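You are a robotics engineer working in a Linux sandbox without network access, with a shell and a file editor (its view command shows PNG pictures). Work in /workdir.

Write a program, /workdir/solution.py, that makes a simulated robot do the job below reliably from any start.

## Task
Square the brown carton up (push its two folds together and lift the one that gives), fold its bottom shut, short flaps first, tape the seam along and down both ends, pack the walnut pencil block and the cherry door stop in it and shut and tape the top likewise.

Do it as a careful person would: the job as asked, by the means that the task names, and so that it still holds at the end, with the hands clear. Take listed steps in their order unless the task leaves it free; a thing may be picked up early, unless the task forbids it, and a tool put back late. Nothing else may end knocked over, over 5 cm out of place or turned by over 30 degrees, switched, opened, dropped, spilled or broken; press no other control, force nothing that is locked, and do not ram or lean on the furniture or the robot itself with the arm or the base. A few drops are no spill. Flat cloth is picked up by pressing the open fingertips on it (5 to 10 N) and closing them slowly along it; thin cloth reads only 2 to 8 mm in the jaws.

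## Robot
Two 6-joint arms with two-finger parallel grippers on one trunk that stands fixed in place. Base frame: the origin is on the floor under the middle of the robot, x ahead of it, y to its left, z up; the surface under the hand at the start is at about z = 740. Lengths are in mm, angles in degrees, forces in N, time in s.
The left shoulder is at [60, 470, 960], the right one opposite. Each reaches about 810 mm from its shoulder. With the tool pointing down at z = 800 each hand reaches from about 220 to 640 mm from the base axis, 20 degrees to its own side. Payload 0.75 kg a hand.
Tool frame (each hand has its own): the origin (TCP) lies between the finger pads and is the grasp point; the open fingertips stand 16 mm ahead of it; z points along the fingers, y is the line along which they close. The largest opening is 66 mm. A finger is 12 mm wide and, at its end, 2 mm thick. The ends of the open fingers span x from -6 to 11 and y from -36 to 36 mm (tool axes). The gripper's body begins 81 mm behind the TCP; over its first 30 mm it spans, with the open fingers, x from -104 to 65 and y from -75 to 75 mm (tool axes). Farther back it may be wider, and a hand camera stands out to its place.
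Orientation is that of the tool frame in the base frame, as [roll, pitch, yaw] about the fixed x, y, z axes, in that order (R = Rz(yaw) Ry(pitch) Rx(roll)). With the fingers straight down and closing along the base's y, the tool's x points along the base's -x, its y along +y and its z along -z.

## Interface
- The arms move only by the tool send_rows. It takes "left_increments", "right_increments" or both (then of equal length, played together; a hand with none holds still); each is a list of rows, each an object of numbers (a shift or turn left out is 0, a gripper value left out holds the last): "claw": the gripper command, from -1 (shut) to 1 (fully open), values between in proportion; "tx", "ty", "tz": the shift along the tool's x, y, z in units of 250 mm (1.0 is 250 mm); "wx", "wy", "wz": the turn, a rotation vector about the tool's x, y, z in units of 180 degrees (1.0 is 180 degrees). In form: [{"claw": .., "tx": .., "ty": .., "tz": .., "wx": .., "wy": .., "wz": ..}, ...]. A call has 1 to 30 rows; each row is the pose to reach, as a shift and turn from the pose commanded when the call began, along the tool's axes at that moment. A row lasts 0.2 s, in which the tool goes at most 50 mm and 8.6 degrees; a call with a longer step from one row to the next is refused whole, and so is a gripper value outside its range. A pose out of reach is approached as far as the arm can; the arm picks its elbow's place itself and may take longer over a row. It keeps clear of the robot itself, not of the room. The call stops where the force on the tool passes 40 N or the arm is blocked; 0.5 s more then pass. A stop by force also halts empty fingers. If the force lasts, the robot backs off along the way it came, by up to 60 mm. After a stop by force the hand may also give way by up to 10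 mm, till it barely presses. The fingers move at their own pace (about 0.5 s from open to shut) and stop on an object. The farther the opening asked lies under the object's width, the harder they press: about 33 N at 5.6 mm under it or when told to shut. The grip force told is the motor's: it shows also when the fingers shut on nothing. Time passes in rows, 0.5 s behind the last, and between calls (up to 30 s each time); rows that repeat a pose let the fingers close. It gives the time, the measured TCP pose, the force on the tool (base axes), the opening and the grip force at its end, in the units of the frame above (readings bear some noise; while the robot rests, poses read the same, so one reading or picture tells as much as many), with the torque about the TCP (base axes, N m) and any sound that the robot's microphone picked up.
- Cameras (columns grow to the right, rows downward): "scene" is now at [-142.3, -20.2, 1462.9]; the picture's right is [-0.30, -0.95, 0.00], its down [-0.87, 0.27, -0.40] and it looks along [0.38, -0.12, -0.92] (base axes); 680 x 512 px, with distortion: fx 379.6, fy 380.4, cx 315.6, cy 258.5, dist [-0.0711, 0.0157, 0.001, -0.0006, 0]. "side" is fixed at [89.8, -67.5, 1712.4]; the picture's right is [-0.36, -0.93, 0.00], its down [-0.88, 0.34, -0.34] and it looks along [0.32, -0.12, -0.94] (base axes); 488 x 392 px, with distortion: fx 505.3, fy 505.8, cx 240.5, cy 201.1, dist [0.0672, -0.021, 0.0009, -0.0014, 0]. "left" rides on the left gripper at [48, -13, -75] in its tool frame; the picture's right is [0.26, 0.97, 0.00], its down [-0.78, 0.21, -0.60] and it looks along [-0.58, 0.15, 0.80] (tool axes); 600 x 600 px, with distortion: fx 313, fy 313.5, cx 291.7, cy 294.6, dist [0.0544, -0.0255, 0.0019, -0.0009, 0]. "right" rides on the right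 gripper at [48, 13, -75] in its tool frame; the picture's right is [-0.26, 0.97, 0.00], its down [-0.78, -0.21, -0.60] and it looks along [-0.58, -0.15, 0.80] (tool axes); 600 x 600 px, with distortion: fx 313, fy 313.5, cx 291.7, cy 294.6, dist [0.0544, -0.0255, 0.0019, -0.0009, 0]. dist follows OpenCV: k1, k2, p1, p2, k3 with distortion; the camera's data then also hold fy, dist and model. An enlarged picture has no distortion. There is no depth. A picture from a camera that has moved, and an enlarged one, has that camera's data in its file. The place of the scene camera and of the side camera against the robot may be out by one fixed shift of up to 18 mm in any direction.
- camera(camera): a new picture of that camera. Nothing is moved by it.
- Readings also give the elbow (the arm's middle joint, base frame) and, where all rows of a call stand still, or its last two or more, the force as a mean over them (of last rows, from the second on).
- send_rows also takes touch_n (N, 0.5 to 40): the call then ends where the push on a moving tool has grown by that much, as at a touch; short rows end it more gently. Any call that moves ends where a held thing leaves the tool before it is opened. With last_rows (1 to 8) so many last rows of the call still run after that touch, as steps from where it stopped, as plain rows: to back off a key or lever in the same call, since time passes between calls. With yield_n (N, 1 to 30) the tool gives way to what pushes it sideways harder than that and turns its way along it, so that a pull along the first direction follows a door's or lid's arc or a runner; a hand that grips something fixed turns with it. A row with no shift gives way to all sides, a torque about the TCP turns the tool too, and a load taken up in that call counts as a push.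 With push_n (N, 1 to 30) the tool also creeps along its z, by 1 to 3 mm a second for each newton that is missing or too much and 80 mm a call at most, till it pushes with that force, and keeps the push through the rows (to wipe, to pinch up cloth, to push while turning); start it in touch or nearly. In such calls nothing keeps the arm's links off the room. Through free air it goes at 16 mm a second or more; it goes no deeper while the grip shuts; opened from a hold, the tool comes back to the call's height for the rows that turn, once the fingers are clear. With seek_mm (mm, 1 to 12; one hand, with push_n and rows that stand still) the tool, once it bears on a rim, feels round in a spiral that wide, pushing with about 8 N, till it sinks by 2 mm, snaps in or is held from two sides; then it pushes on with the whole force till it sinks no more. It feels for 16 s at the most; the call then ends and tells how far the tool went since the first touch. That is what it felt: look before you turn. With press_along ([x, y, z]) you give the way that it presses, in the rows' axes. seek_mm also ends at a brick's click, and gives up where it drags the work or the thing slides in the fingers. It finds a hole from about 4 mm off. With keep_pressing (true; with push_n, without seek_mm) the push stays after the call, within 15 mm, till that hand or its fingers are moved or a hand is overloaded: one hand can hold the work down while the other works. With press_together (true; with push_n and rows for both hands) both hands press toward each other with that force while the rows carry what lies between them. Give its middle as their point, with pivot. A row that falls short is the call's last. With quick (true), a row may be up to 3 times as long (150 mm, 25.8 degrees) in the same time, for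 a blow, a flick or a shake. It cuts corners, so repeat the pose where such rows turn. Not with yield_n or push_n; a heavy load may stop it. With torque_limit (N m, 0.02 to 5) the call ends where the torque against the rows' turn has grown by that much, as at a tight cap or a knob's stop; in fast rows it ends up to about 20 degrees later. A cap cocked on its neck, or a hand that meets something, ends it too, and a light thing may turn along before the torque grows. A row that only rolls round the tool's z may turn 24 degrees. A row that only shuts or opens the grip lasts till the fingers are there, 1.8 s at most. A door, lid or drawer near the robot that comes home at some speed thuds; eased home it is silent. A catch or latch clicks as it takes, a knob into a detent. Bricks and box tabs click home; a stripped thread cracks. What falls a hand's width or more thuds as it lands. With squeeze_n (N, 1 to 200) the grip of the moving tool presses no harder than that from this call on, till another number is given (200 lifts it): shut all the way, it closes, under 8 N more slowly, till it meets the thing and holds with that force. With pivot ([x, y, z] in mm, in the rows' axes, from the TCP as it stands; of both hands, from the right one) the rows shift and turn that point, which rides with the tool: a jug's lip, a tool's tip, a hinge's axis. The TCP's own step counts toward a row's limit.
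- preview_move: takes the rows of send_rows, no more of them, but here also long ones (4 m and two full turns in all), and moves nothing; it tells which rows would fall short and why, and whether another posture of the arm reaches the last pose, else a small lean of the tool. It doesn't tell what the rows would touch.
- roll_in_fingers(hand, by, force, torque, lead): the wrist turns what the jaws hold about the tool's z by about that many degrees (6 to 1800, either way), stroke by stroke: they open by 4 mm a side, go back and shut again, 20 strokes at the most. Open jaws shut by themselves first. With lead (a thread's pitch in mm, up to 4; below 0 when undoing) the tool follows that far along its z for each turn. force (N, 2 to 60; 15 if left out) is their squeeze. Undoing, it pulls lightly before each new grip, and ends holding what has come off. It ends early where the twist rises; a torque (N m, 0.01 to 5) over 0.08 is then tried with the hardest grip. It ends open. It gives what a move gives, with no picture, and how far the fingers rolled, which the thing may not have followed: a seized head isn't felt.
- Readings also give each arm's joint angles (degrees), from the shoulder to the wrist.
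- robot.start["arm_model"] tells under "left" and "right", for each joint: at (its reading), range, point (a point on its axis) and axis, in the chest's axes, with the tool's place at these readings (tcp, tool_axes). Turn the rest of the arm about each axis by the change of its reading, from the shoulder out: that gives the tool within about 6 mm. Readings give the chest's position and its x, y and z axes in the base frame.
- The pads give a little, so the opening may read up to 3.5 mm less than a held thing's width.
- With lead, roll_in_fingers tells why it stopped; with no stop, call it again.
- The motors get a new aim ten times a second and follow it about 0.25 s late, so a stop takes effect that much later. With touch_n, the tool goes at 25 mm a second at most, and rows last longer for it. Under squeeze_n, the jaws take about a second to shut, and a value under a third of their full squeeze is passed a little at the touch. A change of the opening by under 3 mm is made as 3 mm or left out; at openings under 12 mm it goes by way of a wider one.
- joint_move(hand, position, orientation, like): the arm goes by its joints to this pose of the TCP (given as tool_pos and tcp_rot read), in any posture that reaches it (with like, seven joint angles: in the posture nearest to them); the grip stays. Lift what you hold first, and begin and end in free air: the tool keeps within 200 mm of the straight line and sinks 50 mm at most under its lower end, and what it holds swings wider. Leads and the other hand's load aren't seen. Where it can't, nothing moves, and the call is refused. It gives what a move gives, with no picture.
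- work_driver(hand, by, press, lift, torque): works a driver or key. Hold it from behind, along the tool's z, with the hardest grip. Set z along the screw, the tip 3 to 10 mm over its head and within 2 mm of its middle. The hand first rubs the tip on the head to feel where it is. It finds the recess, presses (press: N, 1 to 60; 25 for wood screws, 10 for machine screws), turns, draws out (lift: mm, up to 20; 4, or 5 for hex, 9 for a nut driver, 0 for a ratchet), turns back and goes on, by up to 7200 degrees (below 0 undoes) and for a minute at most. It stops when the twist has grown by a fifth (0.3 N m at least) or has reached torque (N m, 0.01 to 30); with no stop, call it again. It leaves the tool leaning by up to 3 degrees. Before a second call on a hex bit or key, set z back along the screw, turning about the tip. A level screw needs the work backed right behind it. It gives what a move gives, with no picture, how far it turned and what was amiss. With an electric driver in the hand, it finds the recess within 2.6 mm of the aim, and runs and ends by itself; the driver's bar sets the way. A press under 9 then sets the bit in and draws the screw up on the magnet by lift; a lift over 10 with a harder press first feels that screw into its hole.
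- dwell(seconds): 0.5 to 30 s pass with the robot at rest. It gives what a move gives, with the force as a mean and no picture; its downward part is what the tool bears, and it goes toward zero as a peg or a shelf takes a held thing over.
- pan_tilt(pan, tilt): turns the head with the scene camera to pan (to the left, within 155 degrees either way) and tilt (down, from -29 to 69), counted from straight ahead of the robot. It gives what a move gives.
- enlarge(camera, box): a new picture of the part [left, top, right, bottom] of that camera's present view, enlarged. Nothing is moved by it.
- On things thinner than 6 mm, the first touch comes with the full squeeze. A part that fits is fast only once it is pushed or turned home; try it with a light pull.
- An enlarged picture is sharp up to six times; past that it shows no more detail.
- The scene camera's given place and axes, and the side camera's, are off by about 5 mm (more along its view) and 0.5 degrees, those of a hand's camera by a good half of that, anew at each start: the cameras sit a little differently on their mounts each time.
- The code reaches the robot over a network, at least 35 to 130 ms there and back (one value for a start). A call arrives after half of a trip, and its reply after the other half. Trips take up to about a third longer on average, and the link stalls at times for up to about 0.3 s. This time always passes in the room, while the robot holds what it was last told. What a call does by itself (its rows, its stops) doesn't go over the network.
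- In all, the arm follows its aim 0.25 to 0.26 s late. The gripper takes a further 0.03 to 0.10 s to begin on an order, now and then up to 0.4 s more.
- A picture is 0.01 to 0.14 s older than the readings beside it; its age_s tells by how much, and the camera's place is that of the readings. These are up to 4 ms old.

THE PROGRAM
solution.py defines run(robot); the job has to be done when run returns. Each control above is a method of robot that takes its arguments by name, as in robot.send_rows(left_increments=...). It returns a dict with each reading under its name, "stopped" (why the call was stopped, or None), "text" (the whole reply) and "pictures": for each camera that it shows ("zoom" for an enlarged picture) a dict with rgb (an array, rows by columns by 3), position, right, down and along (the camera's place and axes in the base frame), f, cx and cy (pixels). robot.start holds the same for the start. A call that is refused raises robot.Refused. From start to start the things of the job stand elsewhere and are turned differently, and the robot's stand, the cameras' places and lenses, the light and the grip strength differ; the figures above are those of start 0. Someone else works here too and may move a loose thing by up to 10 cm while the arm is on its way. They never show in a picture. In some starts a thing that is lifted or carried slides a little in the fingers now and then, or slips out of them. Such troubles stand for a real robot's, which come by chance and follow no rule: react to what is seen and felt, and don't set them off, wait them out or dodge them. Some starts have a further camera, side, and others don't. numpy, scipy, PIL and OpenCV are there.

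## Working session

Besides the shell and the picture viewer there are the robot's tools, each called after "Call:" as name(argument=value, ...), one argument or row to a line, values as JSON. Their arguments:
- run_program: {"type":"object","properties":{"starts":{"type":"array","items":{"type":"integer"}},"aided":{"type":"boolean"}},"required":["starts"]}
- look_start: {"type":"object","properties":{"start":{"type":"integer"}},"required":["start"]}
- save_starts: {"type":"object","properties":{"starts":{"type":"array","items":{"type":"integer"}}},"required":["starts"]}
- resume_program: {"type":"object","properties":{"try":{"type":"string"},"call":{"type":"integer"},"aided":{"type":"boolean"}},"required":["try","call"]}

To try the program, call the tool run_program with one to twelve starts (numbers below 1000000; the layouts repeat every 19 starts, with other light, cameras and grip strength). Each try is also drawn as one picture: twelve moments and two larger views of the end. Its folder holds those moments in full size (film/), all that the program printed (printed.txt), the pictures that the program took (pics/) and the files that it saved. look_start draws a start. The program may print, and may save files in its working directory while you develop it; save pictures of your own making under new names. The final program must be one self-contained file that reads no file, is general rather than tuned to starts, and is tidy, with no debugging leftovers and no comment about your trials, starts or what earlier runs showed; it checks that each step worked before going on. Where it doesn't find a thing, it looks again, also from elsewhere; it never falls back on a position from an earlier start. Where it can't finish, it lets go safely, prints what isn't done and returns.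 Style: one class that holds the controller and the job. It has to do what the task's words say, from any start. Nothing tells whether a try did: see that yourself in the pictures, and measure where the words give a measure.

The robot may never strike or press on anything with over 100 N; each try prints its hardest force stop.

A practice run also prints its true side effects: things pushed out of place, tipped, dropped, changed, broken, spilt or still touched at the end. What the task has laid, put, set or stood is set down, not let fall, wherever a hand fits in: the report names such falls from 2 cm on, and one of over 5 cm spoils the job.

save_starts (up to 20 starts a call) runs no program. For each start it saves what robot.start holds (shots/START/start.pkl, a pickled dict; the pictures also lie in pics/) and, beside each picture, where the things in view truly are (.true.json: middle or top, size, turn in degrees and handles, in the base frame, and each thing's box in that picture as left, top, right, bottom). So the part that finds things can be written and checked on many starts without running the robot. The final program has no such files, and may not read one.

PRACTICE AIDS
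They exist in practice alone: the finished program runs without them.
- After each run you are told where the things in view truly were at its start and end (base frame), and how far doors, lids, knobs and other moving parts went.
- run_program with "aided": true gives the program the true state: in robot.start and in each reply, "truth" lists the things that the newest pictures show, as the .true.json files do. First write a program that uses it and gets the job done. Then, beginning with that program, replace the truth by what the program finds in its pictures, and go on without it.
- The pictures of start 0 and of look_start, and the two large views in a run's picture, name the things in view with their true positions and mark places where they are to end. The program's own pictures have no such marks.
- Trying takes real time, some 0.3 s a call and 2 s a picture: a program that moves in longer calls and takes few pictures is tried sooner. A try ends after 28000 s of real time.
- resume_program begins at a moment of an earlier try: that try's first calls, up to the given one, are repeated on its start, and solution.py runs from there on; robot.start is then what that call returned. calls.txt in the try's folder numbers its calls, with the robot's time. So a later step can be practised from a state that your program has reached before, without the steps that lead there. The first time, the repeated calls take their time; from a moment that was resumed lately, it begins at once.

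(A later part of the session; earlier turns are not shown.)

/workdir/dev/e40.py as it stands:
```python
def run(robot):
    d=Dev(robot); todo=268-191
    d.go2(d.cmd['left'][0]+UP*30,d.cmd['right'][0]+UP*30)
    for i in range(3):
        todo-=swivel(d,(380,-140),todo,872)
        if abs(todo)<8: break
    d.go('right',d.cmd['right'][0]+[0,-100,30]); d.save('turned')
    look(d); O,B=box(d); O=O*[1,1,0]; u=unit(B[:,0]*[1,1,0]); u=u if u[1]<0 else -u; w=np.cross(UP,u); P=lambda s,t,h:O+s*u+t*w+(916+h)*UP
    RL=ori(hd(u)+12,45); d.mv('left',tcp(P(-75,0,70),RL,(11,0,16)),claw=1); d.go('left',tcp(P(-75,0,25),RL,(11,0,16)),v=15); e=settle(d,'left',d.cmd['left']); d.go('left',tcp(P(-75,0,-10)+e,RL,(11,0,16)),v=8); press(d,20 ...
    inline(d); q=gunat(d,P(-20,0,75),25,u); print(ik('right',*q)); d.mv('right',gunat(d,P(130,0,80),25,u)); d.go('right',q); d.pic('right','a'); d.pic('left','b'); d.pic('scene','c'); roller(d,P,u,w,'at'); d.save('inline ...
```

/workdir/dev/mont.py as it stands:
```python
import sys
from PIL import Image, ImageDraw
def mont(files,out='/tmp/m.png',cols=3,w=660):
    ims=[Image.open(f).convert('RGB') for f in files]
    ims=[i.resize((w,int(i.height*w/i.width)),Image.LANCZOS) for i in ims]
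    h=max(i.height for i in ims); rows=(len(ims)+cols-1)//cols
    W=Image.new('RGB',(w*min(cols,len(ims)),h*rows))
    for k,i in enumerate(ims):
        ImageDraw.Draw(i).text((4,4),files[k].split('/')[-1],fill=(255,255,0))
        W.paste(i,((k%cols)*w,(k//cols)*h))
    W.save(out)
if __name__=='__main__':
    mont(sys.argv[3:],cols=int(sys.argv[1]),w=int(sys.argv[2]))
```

```bash
cd /workdir; cat src/p3.py; cat src/p4.py
```

```text
# ---------------------------------------------------------------- the controller and the job

PARKED = {'left': tip_at(np.array([330., 330., 1000.]), pointing(-40, 70)),
          'right': tip_at(np.array([330., -600., 1000.]), pointing(0, 85))}
CLEARANCE = 22.
# Where to search for each thing: the middle and usual yaw, how far from it, and the turns to try
SEARCH = {'mat': ((480, -150, -90), (200, 300), range(-8, 9, 4)),
          'leaflet': ((700, -150, -90), (200, 300), range(-36, 37, 6)),
          'carton': ((400, -180, -90), (240, 400), range(-72, 73, 6)),
          'tape gun': ((430, -500, 0), (240, 320), range(-80, 81, 8)),
          'pencil block': ((440, 50, 0), (260, 480), range(0, 180, 12)),
          'door stop': ((440, 50, 0), (260, 480), range(0, 360, 12))}
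LEAST_MATCH = {'mat': .25, 'leaflet': .4, 'carton': .5, 'tape gun': .42, 'pencil block': .55, 'door stop': .55}
# Bearing, dip and roll of the hands for the calibration; they span the postures of the job
CALIBRATION_VIEWS = {'left': [(-70, 55, 0), (-80, 58, -85), (-105, 38, 0), (-70, 55, 70),
                              (-50, 75, 0), (-95, 30, -50), (-115, 55, 20), (-85, 42, 30)],
                     'right': [(0, 88, 0), (75, 55, 0), (90, 35, -80), (30, 50, 70),
                               (115, 55, 0), (50, 40, 0), (90, 70, -90), (65, 45, -90)]}
ITEMS = ('pencil block', 'door stop')


class CartonPacker:
    """Moves the two arms, keeps track of the things, and does the job step by step."""

    def __init__(self, robot):
        self.robot, self.reading, self.sounds = robot, robot.start, ''
        self.errors, self.errors_cov = np.zeros(len(ERROR_SIZES)), np.diag(ERROR_SIZES ** 2)
        self.things, self.overview, self.gun_home = {}, None, None
        self.opening = {hand: float(robot.start[hand + '_gripper_width']) for hand in HANDS}
        self.held = dict.fromkeys(HANDS)  # a thing's name and its pose in tool axes
        self.sent, self.goal, self.lean, self.trim, self.push = {}, {}, {}, {}, {}
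        self.start_afresh()

    # ------------------------------------------------------------ readings

    def call(self, control, **arguments):
        reply = getattr(self.robot, control)(**arguments)
        if 'left_tool_pos' in reply:
            self.reading = reply
        self.sounds += ' '.join(line for line in reply.get('text', '').splitlines() if line.startswith('heard'))
        for hand in HANDS:
            if self.held[hand]:
                name, pose = self.held[hand]
                self.things[name] = dict(self.things[name], pose=compose(self.pose(hand), pose))
        return reply

    def joints(self, hand):
        return np.delete(np.array(self.reading[hand + '_joint angles'], float), 2)

    def width(self, hand):
        return self.reading[hand + '_gripper_width']

    def arm(self, hand, joints, errors=None):
        """Where the tool and the joints truly are at these joint readings."""
        error = (self.errors if errors is None else errors)[ERRORS_OF[hand]]
        pose, points, axes = forward(hand, joints + error[:6])
        return shifted(pose, error[6:9]), points + error[6:9], axes

    def pose(self, hand):
        return self.arm(hand, self.joints(hand))[0]

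    def joints_for(self, hand, pose):
        """The joint readings at which the tool truly has this pose; None if it is too far."""
        error = self.errors[ERRORS_OF[hand]]
        joints = inverse(hand, shifted(pose, -error[6:9]))
        return None if joints is None else joints - error[:6]

    def start_afresh(self):
        """Take the present poses as the commanded ones, as the robot does at the start and after a stop."""
        for hand in HANDS:
            R = Rotation.from_euler('xyz', self.reading[hand + '_tcp_rot'], degrees=True).as_matrix()
            self.sent[hand] = np.array(self.reading[hand + '_tool_pos'], float), R
            self.goal[hand] = self.joints(hand)
            self.lean[hand], self.trim[hand], self.push[hand] = np.zeros(6), np.zeros(6), np.zeros(3)

    def aim(self, hand):
        return self.arm(hand, self.goal[hand])[0]

    # ------------------------------------------------------------ moving

    def commands(self, hand, track, push):
        """The poses to command so that the soft, rubbing joints follow a track while the tool's push goes over
        to the given one."""
        poses, before = [], self.push[hand]
        for k, joints in enumerate(track):
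            self.lean[hand] = np.clip(self.lean[hand] + (joints - self.goal[hand]) / .15, -1, 1)
            self.goal[hand], self.push[hand] = joints, before + (push - before) * (k + 1) / len(track)
            pose, points, axes = self.arm(hand, joints)
            falling, rising = JOINT_LAG.copy()
            falling[1] *= ((points[2] + 1.5 * points[3] - 2.5 * points[0]) @ np.cross(axes[1], UP)) / 1000
            lag = falling + (rising - falling) * (self.lean[hand] + 1) / 2
            holds_gun = self.held[hand] and self.held[hand][0] == 'tape gun'
            contact = compose(pose, self.held[hand][1]) if holds_gun else pose
            contact = contact[0] + contact[1] @ (ROLLER if holds_gun else [0, 0, 16])
            torques = np.cross(axes, contact - points) @ self.push[hand] / 1000
            order = joints - lag + self.trim[hand] + np.degrees(torques / JOINT_STIFFNESS)
            poses.append(forward(hand, np.clip(order, JOINT_RANGE[0] - [0, 0, 6, 0, 0, 0], JOINT_RANGE[1]))[0])
        return poses

    def follow(self, tracks, push=None, opening=None):
        """Play joint tracks of one or both hands. push and opening are given by hand; both last beyond the call."""
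        count, orders = max(map(len, tracks.values())), {}
        self.opening.update(opening or {})
        for hand, track in tracks.items():
            track = track + track[-1:] * (count - len(track))
            orders[hand] = [self.sent[hand]] + self.commands(hand, track, (push or {}).get(hand, self.push[hand]))
        rows = {hand: [] for hand in tracks}
        for k in range(count):
            parts = max(self.steps(*poses[k:k + 2], 45, 8) for poses in orders.values())
            for hand, poses in orders.items():
                rows[hand] += [between(*poses[k:k + 2], (j + 1) / parts) for j in range(parts)]
        for first in range(0, len(rows[hand]), 30):
            arguments = {hand + '_increments': self.increments(hand, poses[first:first + 30]) for hand, poses in rows.items()}
            stopped = self.call('send_rows', **arguments)['stopped']
            if stopped:
                self.start_afresh()
                raise RuntimeError('a move was stopped: ' + stopped)
            self.sent.update({hand: poses[first:first + 30][-1] for hand, poses in rows.items()})

    def increments(self, hand, poses):
        rows, claw = [], 2 * self.opening[hand] / FULL_OPENING - 1
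        for pose in poses:
            shift, R = compose(invert(self.sent[hand]), pose)
            values = np.r_[shift / 250, turn_of(R) / 180, np.clip(claw, -1, 1)].tolist()
            rows.append(dict(zip(('tx', 'ty', 'tz', 'wx', 'wy', 'wz', 'claw'), values)))
        return rows

    @staticmethod
    def steps(a, b, length, angle):
        return max(1, math.ceil(norm(b[0] - a[0]) / length), math.ceil(norm(turn_of(a[1].T @ b[1])) / angle))

    def tracks(self, ways, step):
        """Joint tracks along straight lines through each hand's poses, in step with each other; None if a hand
        can't follow its way."""
        tracks = {hand: [] for hand in ways}
        for k in range(max(map(len, ways.values())) - 1):
            legs = {hand: way[k:k + 2] for hand, way in ways.items() if k + 1 < len(way)}
            count = max(self.steps(*leg, step, min(6, step / 2)) for leg in legs.values())
            for hand, leg in legs.items():
                tracks[hand] += [self.joints_for(hand, between(*leg, (j + 1) / count)) for j in range(count)]
        for track in tracks.values():
            if min(map(leeway, track)) < -1.5 or np.abs(np.diff(track, axis=0)).max(initial=0) > 60:
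                return None
        return tracks

    def move(self, step=12, push=None, opening=None, **ways):
        """Move hands in straight lines to a pose, or through a list of poses; step is the way of a row."""
        ways = {hand: [self.aim(hand)] + (way if isinstance(way, list) else [way]) for hand, way in ways.items()}
        tracks = self.tracks(ways, step)
        if not tracks:
            raise RuntimeError('a move is out of reach')
        self.follow(tracks, push, opening)

    def nudge(self, step=12, push=None, **offsets):
        self.move(step, push, **{hand: shifted(self.aim(hand), offset) for hand, offset in offsets.items()})

    def bear(self, **pushes):
        """Change the force with which hands press, where they are."""
        self.follow({hand: [self.goal[hand]] * 3 for hand in pushes}, push=pushes)

    def grip(self, **openings):
        self.follow({hand: [self.goal[hand]] * 3 for hand in openings}, opening=openings)

    def settle(self, *hands):
        """In free air: take out what the joints still fall short of their goal."""
        for _ in range(3):
            off = [hand for hand in hands if self.steps(self.pose(hand), self.aim(hand), 1.5, .7) > 1]
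            if not off:
                return
            for hand in off:
                short = self.goal[hand] - self.joints(hand)
                lean = np.where(np.abs(short) > .12, np.sign(short), self.lean[hand])
                self.trim[hand] = np.clip(self.trim[hand] + short * np.where(lean == self.lean[hand], 1, .3), -4, 4)
                self.lean[hand] = lean
            self.follow({hand: [self.goal[hand]] for hand in off})

    # ------------------------------------------------------------ keeping clear

    def arm_boxes(self, hand):
        pose, points, axes = self.arm(hand, self.joints(hand))
        return placed(pose, hand_boxes(hand, self.width(hand))) + limb_boxes(points, axes)

    def thing_boxes(self, *spared):
        return [box for name, thing in self.things.items() if name not in spared + ('mat',) for box in boxes_of(thing)]

    def obstacles(self, hand, spared=()):
        """What a hand must keep clear of. Until the things are found, that is all the room they might take."""
        spared += (self.held[hand][0],) if self.held[hand] else ()
        boxes = [BASE_PLATE] + self.thing_boxes(*spared)
        boxes += [] if 'table' in spared else [TABLE_TOP]
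        boxes += [] if 'arm' in spared else self.arm_boxes(HANDS[hand == 'left'])
        if 'leaflet' not in self.things:
            boxes += [block((150, 900), (-900, 900), (TABLE, 840)), block((660, 900), (-550, 250), (TABLE, 1010))]
        return boxes

    def clearances(self, hand, track, boxes, opening=None):
        """How near the hand, what it holds and the forearm come to the boxes at each point of a track."""
        points = hand_skin(hand, round(self.opening[hand] if opening is None else opening))
        if self.held[hand]:
            name, pose = self.held[hand]
            points = np.vstack([points, skin(boxes_of(dict(self.things[name], pose=pose)))])
        arms = [self.arm(hand, joints) for joints in track]
        forearms = [np.linspace(arm[1][2], arm[1][3], 12) for arm in arms]
        return np.minimum(distance([points @ R.T + p for (p, R), _, _ in arms], boxes), distance(forearms, boxes, 100.) - 36)

    def ease(self, hand, way, spared=(), opening=None):
        """How well a hand can play a list of poses: 1 with room to spare in joints and space, 0 or less if not at all."""
        tracks = self.tracks({hand: way[:1] + way}, 35)
        if not tracks:
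            return -1.
        track = np.array(tracks[hand])
        room = self.clearances(hand, track, self.obstacles(hand, spared), opening).min()
        return min(1., min(map(leeway, track)) / 10, (track[:, 4].min() - 6) / 14, (room - 2) / 16)

    def choose(self, hand, ways, spared=(), opening=None):
        """The first of the ways that a hand plays with ease, else the easiest; None if it can play none."""
        best, chosen = 0., None
        for way in ways:
            ease = self.ease(hand, way, spared, opening)
            if ease > best + .05 * bool(chosen):
                best, chosen = ease, way
            if best > .94:
                break
        return chosen

    def detours(self, hand, start, end):
        """Lists of joint readings to go by: none at first, then ever bolder ones, back from and above both ends."""
        yield []
        rng = np.random.default_rng(0)
        for boldness in np.linspace(.3, 1.5, 400):
            vias = []
            for joints in (start, end):
                pose = self.arm(hand, joints)[0]
                offset = rng.uniform(0, 180) * UP - rng.uniform(0, 120) * pose[1][:, 2] + rng.normal(0, 50, 3) * LEVEL
                via = self.joints_for(hand, shifted(pose, boldness * offset))
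                if leeway(via) > 0 and rng.random() < .8:
                    vias.append(via)
            yield vias

    def travel(self, hand, pose, opening=None, exact=True):
        """Go to a pose through free air, around whatever is in the way."""
        start, end = self.goal[hand], self.joints_for(hand, pose)
        if leeway(end) < 0:
            raise RuntimeError('the %s hand cannot reach' % hand)
        boxes, opening = self.obstacles(hand), self.opening[hand] if opening is None else opening
        for vias in self.detours(hand, start, end):
            track = [start]
            for a, b in zip([start] + vias, vias + [end]):
                track += list(np.linspace(a, b, 2 + int(norm((b - a) * [10, 10, 8, 6, 6, 5]) / 28))[1:])
            gone = np.r_[0, np.cumsum(norm(np.diff([self.arm(hand, joints)[0][0] for joints in track], axis=0)))]
            room = self.clearances(hand, track, boxes, max(opening, self.opening[hand]))
            needed = np.minimum(room[0] + .15 * gone, room[-1] + .15 * (gone[-1] - gone)) - 3
            if (room >= np.minimum(needed, CLEARANCE)).all():
                break
        else:
            raise RuntimeError('the %s hand finds no free way' % hand)
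        self.trim[hand], self.push[hand] = np.zeros(6), np.zeros(3)
        self.follow({hand: track[1:-1] + [(track[-2] + 2 * end) / 3, end]}, opening={hand: opening})
        if exact:
            self.settle(hand)

    def park(self, *hands):
        for hand in hands or HANDS:
            if norm(self.aim(hand)[0] - PARKED[hand][0]) > 40:
                self.travel(hand, PARKED[hand], exact=False)

    # ------------------------------------------------------------ looking

    def view(self, camera, thing=None):
        """Take a picture. The scene camera's is enlarged around the thing, if one is given."""
        if camera == 'scene' and thing:
            pixels = project(self.overview['lens'], self.camera_pose(self.overview), np.vstack(corners_of(thing)))
            size = np.array(self.overview['log'].shape[1::-1])
            half = size * np.clip(((np.ptp(pixels, axis=0) + 50) / size).max(), 1 / 5, 1) / 2
            centre = np.clip((pixels.min(0) + pixels.max(0)) / 2, half, size - half)
            box = np.rint(np.r_[centre - half, centre + half]).astype(int).tolist()
            picture = self.call('enlarge', camera=camera, box=box)['pictures']['zoom']
        else:
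            picture = self.call('camera', camera=camera)['pictures'][camera]
        U, _, V = np.linalg.svd(np.column_stack([picture['right'], picture['down'], picture['along']]))
        lens = (picture['f'], picture.get('fy', picture['f']), picture['cx'], picture['cy'], *picture.get('dist', [0] * 4)[:4])
        view = dict(camera=camera, log=log_colours(picture['rgb']), lens=lens, pose=(np.array(picture['position']), U @ V))
        view['screens'] = [BASE_PLATE] + self.thing_boxes(*[thing['name']] if thing else SEARCH)
        for hand in HANDS:
            view['screens'] += self.arm_boxes(hand)[:6 if hand == camera else None]
        if camera in HANDS:
            view['joints'] = self.joints(camera)
            view['pose'] = compose(invert(forward(camera, view['joints'])[0]), view['pose'])
        elif not thing:
            self.overview = view
        return view

    def camera_pose(self, view, errors=None):
        errors = self.errors if errors is None else errors
        error = errors[ERRORS_OF[view['camera']]][-6:]
        pose = view['pose'][0] + error[:3], spin(error[3:]) @ view['pose'][1]
        return pose if view['camera'] == 'scene' else compose(self.arm(view['camera'], view['joints'], errors)[0], pose)

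    def fitted(self, views, thing, spread):
        """The thing as it best fits the pictures, and how well. spread tells how it may differ from the guess."""
        views = [dict(view, seen_from=self.camera_pose(view)) for view in views]
        spread = np.diag(spread) if np.ndim(spread) == 1 else spread
        result = fit(views, lambda x, view: (varied(thing, x), view['seen_from']), np.zeros(len(spread)), spread)
        return varied(thing, result['x']), result['match']

    @staticmethod
    def slack(thing, shift=7., turn=3., lift=1., tilt=.3, folds=.3, flaps=.5):
        """A spread for a fit. flaps counts for the carton's upper flaps, if it stands."""
        spread = [shift, shift, lift, tilt, tilt, turn]
        if thing['name'] == 'carton':
            top_up = thing['pose'][1][2, 1]
            spread += [folds] + [flaps if top_up < .7 else .5] * 4 + [flaps if top_up > -.7 else .5] * 4
        return np.array(spread)

    def see(self, name, cameras=('scene',), resting=True, **slack):
        """Look at a thing where it is expected, and note how it is; tells whether it was there."""
        guess = grounded(self.things[name]) if resting else self.things[name]
        thing, match = self.fitted([self.view(camera, guess) for camera in cameras], guess, self.slack(guess, **slack))
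        if match >= LEAST_MATCH[name]:
            self.things[name] = thing
        return match >= LEAST_MATCH[name]

    def search(self, guesses, reach, turns, view, **slack):
        """Search a picture for a thing around guesses of it; tells whether it was found."""
        name, slack = guesses[0]['name'], dict(slack, shift=9., turn=5., lift=2.)
        view = dict(view, screens=view['screens'] + self.thing_boxes(name))
        tried = [self.fitted([view], place, self.slack(place, **slack)) for guess in guesses
                 for place in likely_places(view, self.camera_pose(view), guess, reach, turns)]
        thing, match = max(tried, key=lambda found: found[1])
        if match >= LEAST_MATCH[name]:
            self.things[name] = thing
        return match >= LEAST_MATCH[name]

    def find(self, name, **slack):
        """Find a thing that rests on the table: where it was, near there, anywhere, and with the arms out of the way."""
        for attempt in range(3):
            if name in self.things and self.see(name, **slack):
                return self.things[name]
            view = self.view('scene')
            if name in self.things:
                found = self.search([grounded(self.things[name])], (150, 150), range(-48, 49, 8), view, **slack)
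            if (name not in self.things or not found) and (name != 'carton' or name not in self.things):
                place, reach, turns = SEARCH[name]
                self.search([lying(name, *place)], reach, turns, view, **slack)
            if name in self.things and self.see(name, **slack):
                return self.things[name]
            self.stand_aside(attempt)
        raise RuntimeError('the %s is not to be seen' % name)

    def stand_aside(self, attempt):
        """Take the free hands out of the head's view, to another place each time."""
        for hand in HANDS:
            if not self.held[hand] and not self.push[hand].any():
                self.travel(hand, shifted(PARKED[hand], attempt * (np.sign(SHOULDER[hand][1]) * 110 * LEFT + 40 * UP)), exact=False)

    def still_there(self, name, tolerance=5., **slack):
        """Look again just before touching a thing; fail if it was moved meanwhile."""
        before = self.things[name]
        if not self.see(name, **slack) or self.steps(before['pose'], self.things[name]['pose'], tolerance, tolerance) > 1:
            raise RuntimeError('the %s is no longer where it was' % name)

    def calibrate(self, count):
        """Find the errors of the arms' readings and of the cameras from views of the flat carton."""
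        carton, size = self.find('carton'), len(self.errors)
        views = [self.view('scene', carton)]
        for hand in HANDS:
            for bearing, dip, roll in CALIBRATION_VIEWS[hand][:count]:
                R, side = pointing(bearing, dip, roll), np.sign(SHOULDER[hand][1])
                way = self.choose(hand, ([tip_at(middle_of(carton) + side * aside * LEFT - far * R[:, 2], R)]
                                         for aside in (40, 110, 180) for far in (150, 200, 260, 330)
                                         if far * sin(dip) > 105), opening=FULL_OPENING)
                if way:
                    self.travel(hand, way[0], FULL_OPENING, exact=False)
                    views.append(self.view(hand, carton))
            self.park(hand)
            self.still_there('carton', 2.5)

        def model(x, view):
            camera, wobble = self.camera_pose(view, x[:size]), x[size + 15:]
            return varied(carton, x[size:size + 15]), (camera[0] + wobble[:3], spin(wobble[3:]) @ camera[1])

        start = np.r_[self.errors, np.zeros(21)]
        prior = block_diag(np.linalg.cholesky(self.errors_cov), np.diag(self.slack(carton, 25., 2., 0., 0., .2, 0.)), np.zeros((6, 6)))
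        x, cov, good = start, prior @ prior.T, []
        for view in views:
            sizes, modes = np.linalg.eigh(cov[:-6, :-6])
            spread = block_diag(modes * np.sqrt(np.where(sizes > 1e-6, sizes, 0)), np.diag([1.] * 3 + [.2] * 3))
            result = fit([view], model, np.r_[x[:-6], np.zeros(6)], spread, 3)
            if result['match'] > LEAST_MATCH['carton']:
                x, cov = result['x'], result['cov']
                good.append(view)
        if min(sum(view['camera'] == hand for view in good) for hand in HANDS) < count // 2 - 1:
            raise RuntimeError('too few good views of the carton')
        self.errors, self.errors_cov = x[:size], cov[:size, :size]
        self.things['carton'] = varied(carton, x[size:size + 15])
```

```bash
cd /workdir; wc -l dev/e11.py dev/e14.py dev/e20.py dev/e22.py dev/e24.py dev/e40.py dev/e42.py dev/e43.py dev/core.py dev/dry.py dev/nt.py; cat dev/e11.py; cat dev/e14.py
```

```text
   54 dev/e11.py
   29 dev/e14.py
   15 dev/e20.py
   26 dev/e22.py
   24 dev/e24.py
   10 dev/e40.py
   32 dev/e42.py
   36 dev/e43.py
  519 dev/core.py
   42 dev/dry.py
   29 dev/nt.py
  816 total
def run(robot):
    d=Dev(robot)
    d.note(d.robot.pan_tilt(pan=-8,tilt=55))
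    def cf():
        c=np.array(d.truth['brown carton']['centre']); a=math.radians(d.truth['brown carton']['yaw']); u=np.array([math.cos(a),math.sin(a),0]); c[2]=0
        w=np.array([-u[1],u[0],0]); return (lambda s,t,z:c+(s-105)*u+t*w+z*UP),u,math.degrees(a)
    W=lambda:d.truth['brown carton left wall']['now'] if d.r['text'] else 90
    P,u,hd=cf(); RL=ori(-70,62); RR=ori(70,62); oL=oR=(11,0,16)
    d.mv2(tcp(P(40,0,830),RL,oL),tcp(P(260,0,830),RR,oR),claw=-1)
    d.go2(tcp(P(40,0,760),RL,oL),tcp(P(260,0,762),RR,oR),v=20); d.go2(tcp(P(40,0,746),RL,oL),tcp(P(260,0,750),RR,oR),v=8); d.show('press')
    d.go2(tcp([410,20-40,746],RL,oL),tcp([410,20-260,750],RR,oR),v=8); d.show('drag')
    d.go2(d.cmd['left'][0]+70*UP,d.cmd['right'][0]+70*UP); d.walls()
    P,u,hd=cf(); off={'left':(2.5,0,16),'right':(2.5,0,16)}
    RL=ori(hd+10,58,-90); RR=ori(hd+180-20,56); oL=oR=(2.5,0,16)
    d.mv2(tcp(P(-16,0,820),RL,oL),tcp(P(378,0,820),RR,oR)); d.show('',q=True)
    d.go2(tcp(P(-16,0,762),RL,oL),tcp(P(378,0,766),RR,oR),v=20)
    zl=floor(d,'left',P(-16,0,0),RL,oL); zr=floor(d,'right',P(378,0,0),RR,oR,z0=757); print('floor',zl,zr)
    tipz=lambda h:d.tip(h)[2]
    for dzl,dzr in ((1,1),(1,3),(3,0)):
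        P,u,hd=cf()
        d.go2(tcp(P(-14,0,765),RL,oL),tcp(P(378,0,769),RR,oR),v=10)
        want={'left':zl+dzl+.5,'right':zr+dzr+.5}; z={h:v+3 for h,v in want.items()}
        for i in range(3):
            d.go2(tcp(P(-12,0,z['left']),RL,oL),tcp(P(376,0,z['right']),RR,oR),v=5)
            for h in z: z[h]-=0.8*(tipz(h)-want[h])
        print('heights',tipz('left')-zl,tipz('right')-zr)
        q={h:joints(d.r,h) for h in z}
        L0=tcp(P(-2,0,z['left']),RL,oL); R0=tcp(P(367,0,z['right']),RR,oR)
        d.go2(L0,R0,v=3)
        def step(F,lift):
            dirn=unit(360*u+lift*UP)
            d.go2(give('left',L0[0],RL,F*dirn,q['left']),give('right',R0[0]+lift*UP,RR,-F*dirn,q['right']),v=3)
            print(F,lift,'z',round(tipz('left')-zl,1),round(tipz('right')-zr,1),'gap',round(np.linalg.norm(d.pose('left')[0]-d.pose('right')[0])),d.r['left_ft_force'],d.r['right_ft_force'],W())
        for F,lift in((12,0),(18,15),(24,22),(26,35)):
            step(F,lift)
            if d.r['stopped']: return
        if W()>6: break
        step(12,0); step(0,0); d.walls()
    else: return
    def Cp(th,r=150):
        a=math.radians(th); return R0[0]+(r*math.cos(a)-150)*u+(r*math.sin(a)-5)*UP
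    for th,F in ((25,15),(38,9),(52,5),(66,2)):
        d.go2(give('left',*L0,F*u,q['left']),give('right',Cp(th)+[0,0,6],RR,-F*u,q['right']),v=8); d.walls(th)
        if W()<th-15: return
    d.v.update(L0=L0,R0=R0,u=u); d.save('s66')
    RL2=ori(hd+10,42,-90)
    d.go2(tcp(d.cmd['left'][0]+RL@oL,RL2,oL),(Cp(80,145)+[0,0,6],RR),v=8); d.walls(80)
    d.go('left',d.cmd['left'][0]+[0,0,12],d.cmd['left'][0]+[-10,150,110]); d.walls('free')
    for th in (90,100,110,120,135):
        d.go('right',Cp(th,142)+[0,0,4],v=8); d.walls(th)
    d.pic('scene','over'); d.save('over')
    d.go('right',*[Cp(t,142)+[0,-8,10] for t in (120,105,90,75,60)],v=8); d.walls('rel')
    d.go('right',d.cmd['right'][0]+[0,-50,60]); d.walls('rel')
    d.pic('scene','e'); d.save('e')
def run(robot):
    d=Dev(robot); d.pic('scene'); L0,R0,u=d.v['L0'],d.v['R0'],d.v['u']; RR=R0[1]
    def Cp(th,r=150):
        a=math.radians(th); return R0[0]+(r*math.cos(a)-150)*u+(r*math.sin(a)-5)*UP
    d.go('right',*[Cp(t)+[0,0,6] for t in (55,45,35,25,15)],v=8); d.go('right',d.cmd['right'][0]+25*u,d.cmd['right'][0]+25*u+70*UP); d.walls('rel')
    P,u,hd=cframe(d); th0=ang(d,'left wall')
    R=ori(hd+180-28,45,-90); W=50; up=(2.5,W/2*np.sign(R[2,1]),16)
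    def V(th,dz,back=0):
        a=math.radians(th); s=210+150*math.cos(a)-31-(min(35,35/math.tan(a)) if th<=90 else 35/math.tan(a))+back
        return tcp(P(s,8,749+147*math.sin(a)+dz),R,up)
    d.mv('right',V(th0,60,50),claw=claw(W)); d.go('right',V(th0,12,50),V(th0,12,10),v=10); d.show('',q=True); d.walls()
    d.go('right',*[V(t,12) for t in (35,45,55)],v=8); d.walls(55); d.zoom('scene',P(200,0,820),110,'a')
    RL=ori(hd+10,48,-90); oL=(2.5,0,16)
    d.go('left',tcp(L0[0]+L0[1]@oL+[0,0,1],RL,oL))
    for t in (70,80,90):
        d.go('right',V(t,12),v=8); d.walls(t)
    d.show()
    for dz in (6,2,-2,-6,-10,-14):
        d.go('right',V(90,dz),v=8); print(dz,d.r['right_ft_force'],ang(d,'left wall'))
        if d.r['right_ft_force'][2]>7: break
    d.zoom('scene',P(200,0,820),110,'b'); d.save('v90')
    d.go('left',d.cmd['left'][0]-u*12+UP*8,d.cmd['left'][0]-u*80+UP*110,d.cmd['left'][0]-u*200+UP*160); d.walls('free')
    for t in (100,110,120,130,140):
        d.go('right',V(t,dz+min(6,(t-90)*.3)),v=8); d.walls(t)
        if ang(d,'left wall')<80: return
    d.show('',['right']); d.save('v140'); d.zoom('scene',P(100,0,820),110,'c')
    for t,e in ((125,8),(110,10),(95,14),(80,25)):
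        d.go('right',V(t,dz+e,e),v=8); d.walls(t)
    d.go('right',d.cmd['right'][0]+u*40+UP*40); d.walls('rel'); d.note(d.robot.dwell(seconds=20)); d.pic('scene','d'); d.walls(); d.save('e')
```

```bash
cd /workdir; cat dev/nt.py; cat dev/mk.sh dev/m.sh; ls runs | tail -30; ls shots | head -30; cat shots/0/pics/000_scene.true.json | head -c 2500
```

```text
import sys,time,json,pickle,glob,os
from PIL import Image
exec(open('/workdir/src/p1.py').read()); exec(open('/workdir/src/p2.py').read())
np.set_printoptions(precision=1,suppress=True,linewidth=200)
def arm_screens(r):
    out=[BASE_PLATE]
    for h in HANDS:
        pose,pts,ax=forward(h,np.array(r[h+'_joint angles'])[[0,1,3,4,5,6]]); out+=placed(pose,hand_boxes(h,r[h+'_gripper_width']))+limb_boxes(pts,ax)
    return out
def mkview(j,screens=()):
    U,_,V=np.linalg.svd(np.column_stack([j['right'],j['down'],j['along']]))
    return dict(rgb=j['rgb'],lens=(j['f'],j.get('fy',j['f']),j['cx'],j['cy'],*np.array(j.get('dist',np.zeros(5)))[:4]),log=log_colours(j['rgb']),cam=(np.array(j['position'],float),U@V),screens=list(screens))
def load(f):
    j=json.load(open(f+'.json')); j['rgb']=np.array(Image.open(f+'.png').convert('RGB')); v=mkview(j); v['j']=j; return v
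def draw(v,things,cam=None,scale=1,im=None):
    im=cv2.resize(v['rgb'],None,fx=scale,fy=scale,interpolation=cv2.INTER_CUBIC) if im is None else im
    for th in things:
        p=probe(v,lambda x,_:(th,cam or v['cam']),np.zeros(1),np.ones((1,1)))
        if not p: continue
        for uv,t,h in zip(p['pixels'],p['along'],polish([p],np.zeros(1),1.5)[2]):
            a,b=[tuple(((uv+s*t+.5)*scale*16-8).astype(int).tolist()) for s in(-2,2)]; cv2.line(im,a,b,(0,255,255) if h>.3 else (255,0,255),1,cv2.LINE_AA,4)
    return im
def sheet(ims,cols,w,name='/tmp/m.png'):
    ims=[cv2.resize(i,(w,int(w*i.shape[0]/i.shape[1])),interpolation=cv2.INTER_AREA) for i in ims]; h=max(i.shape[0] for i in ims); S=np.zeros((h*-(-len(ims)//cols),w*cols,3),np.uint8)
    for k,i in enumerate(ims): S[k//cols*h:k//cols*h+i.shape[0],k%cols*w:k%cols*w+w]=i
    Image.fromarray(S).save(name)
TRUE={'carton':'brown carton','pencil block':'walnut pencil block','door stop':'cherry door stop','tape gun':'red tape gun','leaflet':'carton leaflet'}
def refine(views,th,sd,sweeps=2):
    r=fit(views,lambda x,v:(varied(th,x),v['cam']),np.zeros(6+len(th['bends'])),np.diag(np.r_[sd,np.zeros(6+len(th['bends'])-len(sd))]),sweeps); r['thing']=varied(th,r['x']); return r
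#!/bin/bash
# mk.sh eN.py [state.pkl]
cd /workdir/dev; cat core.py "$1" > ../solution.py
if [ -n "$2" ]; then echo "STATE='$(base64 -w0 /workdir/runs/$2.pkl)'" >> ../solution.py; fi
python3 -c "import ast;ast.parse(open('/workdir/solution.py').read())"
#!/bin/bash
# m.sh cols width names...  (latest run)
cd /workdir; R=$(ls -d runs/* | tail -1); c=$1; w=$2; shift 2; F=""
for n in "$@"; do [ -f $R/$n.png ] && F="$F $R/$n.png"; done
rm -f /tmp/m.png; echo $F; python3 dev/mont.py $c $w $F
031_start15
032_start15
033_start15
034_start15
035_start15
036_start15
037_start15
038_start15
039_start15
040_start15
041_start15
042_start15
043_start15
044_start15
045_start15
046_start15
047_start15
048_start15
049_start15
050_start15
051_start6
052_start6
053_start15
054_start15
055_start15
056_start15
057_start15
058_start15
059_start15
059_start3
0
1
10
11
12
13
14
15
16
17
18
2
3
4
5
6
7
8
9
{"time_s": 0.0, "things": [{"name": "brown carton", "centre": [345.0, -280.0, 742.0], "size": [210.0, 101.0, 4.0], "yaw": -90.0, "tilt": 0, "foot_top_z": [740.0, 743.0]}, {"name": "walnut pencil block", "centre": [436.0, 89.0, 759.0], "size": [110.0, 44.0, 38.0], "yaw": 95.0, "tilt": 0, "foot_top_z": [740.0, 778.0], "box": [170, 150, 225, 191]}, {"name": "brown carton inside", "top": [300.0, -280.0, 818.0], "size": [198.0, 138.0], "yaw": -90.0}, {"name": "cherry door stop", "centre": [293.0, 77.0, 757.0], "size": [120.0, 38.0, 34.0], "yaw": -125.0, "tilt": 0, "foot_top_z": [740.0, 774.0], "box": [184, 203, 245, 240]}, {"name": "brown carton back bottom flap", "centre": [256.0, -430.0, 751.0], "handles": [[226.0, -464.0, 751.0]], "moves": "turns", "axis": [0.0, -1.0, 0.0], "pivot": [294.0, -430.0, 751.0], "now": 0.0, "shut_open": [90.0, 0.0], "box": [389, 156, 483, 203]}, {"name": "brown carton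 back wall", "centre": [345.0, -430.0, 751.0], "moves": "turns", "axis": [-1.0, 0.0, 0.0], "pivot": [345.0, -535.0, 749.0], "now": 178.0, "shut_open": [90.0, 0.0], "box": [372, 123, 470, 178]}, {"name": "brown carton front bottom flap", "centre": [256.0, -280.0, 742.0], "handles": [[226.0, -246.0, 742.0]], "moves": "turns", "axis": [0.0, 1.0, 0.0], "pivot": [294.0, -280.0, 742.0], "now": 0.0, "shut_open": [90.0, 0.0], "box": [328, 178, 402, 220]}, {"name": "brown carton left bottom flap", "centre": [260.0, -250.0, 748.0], "handles": [[230.0, -274.0, 749.0]], "moves": "turns", "axis": [0.0, -1.0, 0.03], "pivot": [298.0, -250.0, 748.0], "now": 0.0, "shut_open": [90.0, 0.0], "box": [327, 175, 399, 220]}, {"name": "brown carton left wall", "centre": [345.0, -250.0, 748.0], "moves": "turns", "axis": [-1.0, 0.0, 0.0], "pivot": [345.0, -325.0, 749.0], "now": 2.0, "shut_open": [90.0, 0.0], "box": [313, 144, 388, 194]}, {"name": "brown carton back top flap", "centre": [434.0, -430.0, 751.0], "handles": [[464.0, -430.0, 751.0]], "moves": "turns", "axis": [0.0, 1.0, 0.0], "pivot": [396.0, -430.0, 751.0], "now": 0.0, "shut_open": [90.0, 0.0], "box": [363, 102, 450, 143]}, {"name": "brown carton front top flap", "centre": [434.0, -280.0, 742.0], "handles": [[464.0, -280.0, 742.0]], "moves": "turns", "axis": [0.0, -1.0, 0.0], "pivot": [396.0, -280.0, 742.0], "now": 0.0, "shut_open": [90.0, 0.0], "box": [305, 122, 373, 160]}, {"name": "brown carton left top flap", "centre": [430.0, -250.0, 748.0], "handles": [[460.0, -250.0, 748.0]], "moves": "turns", "axis": [0.0, 1.0, -0.03], "piv
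```

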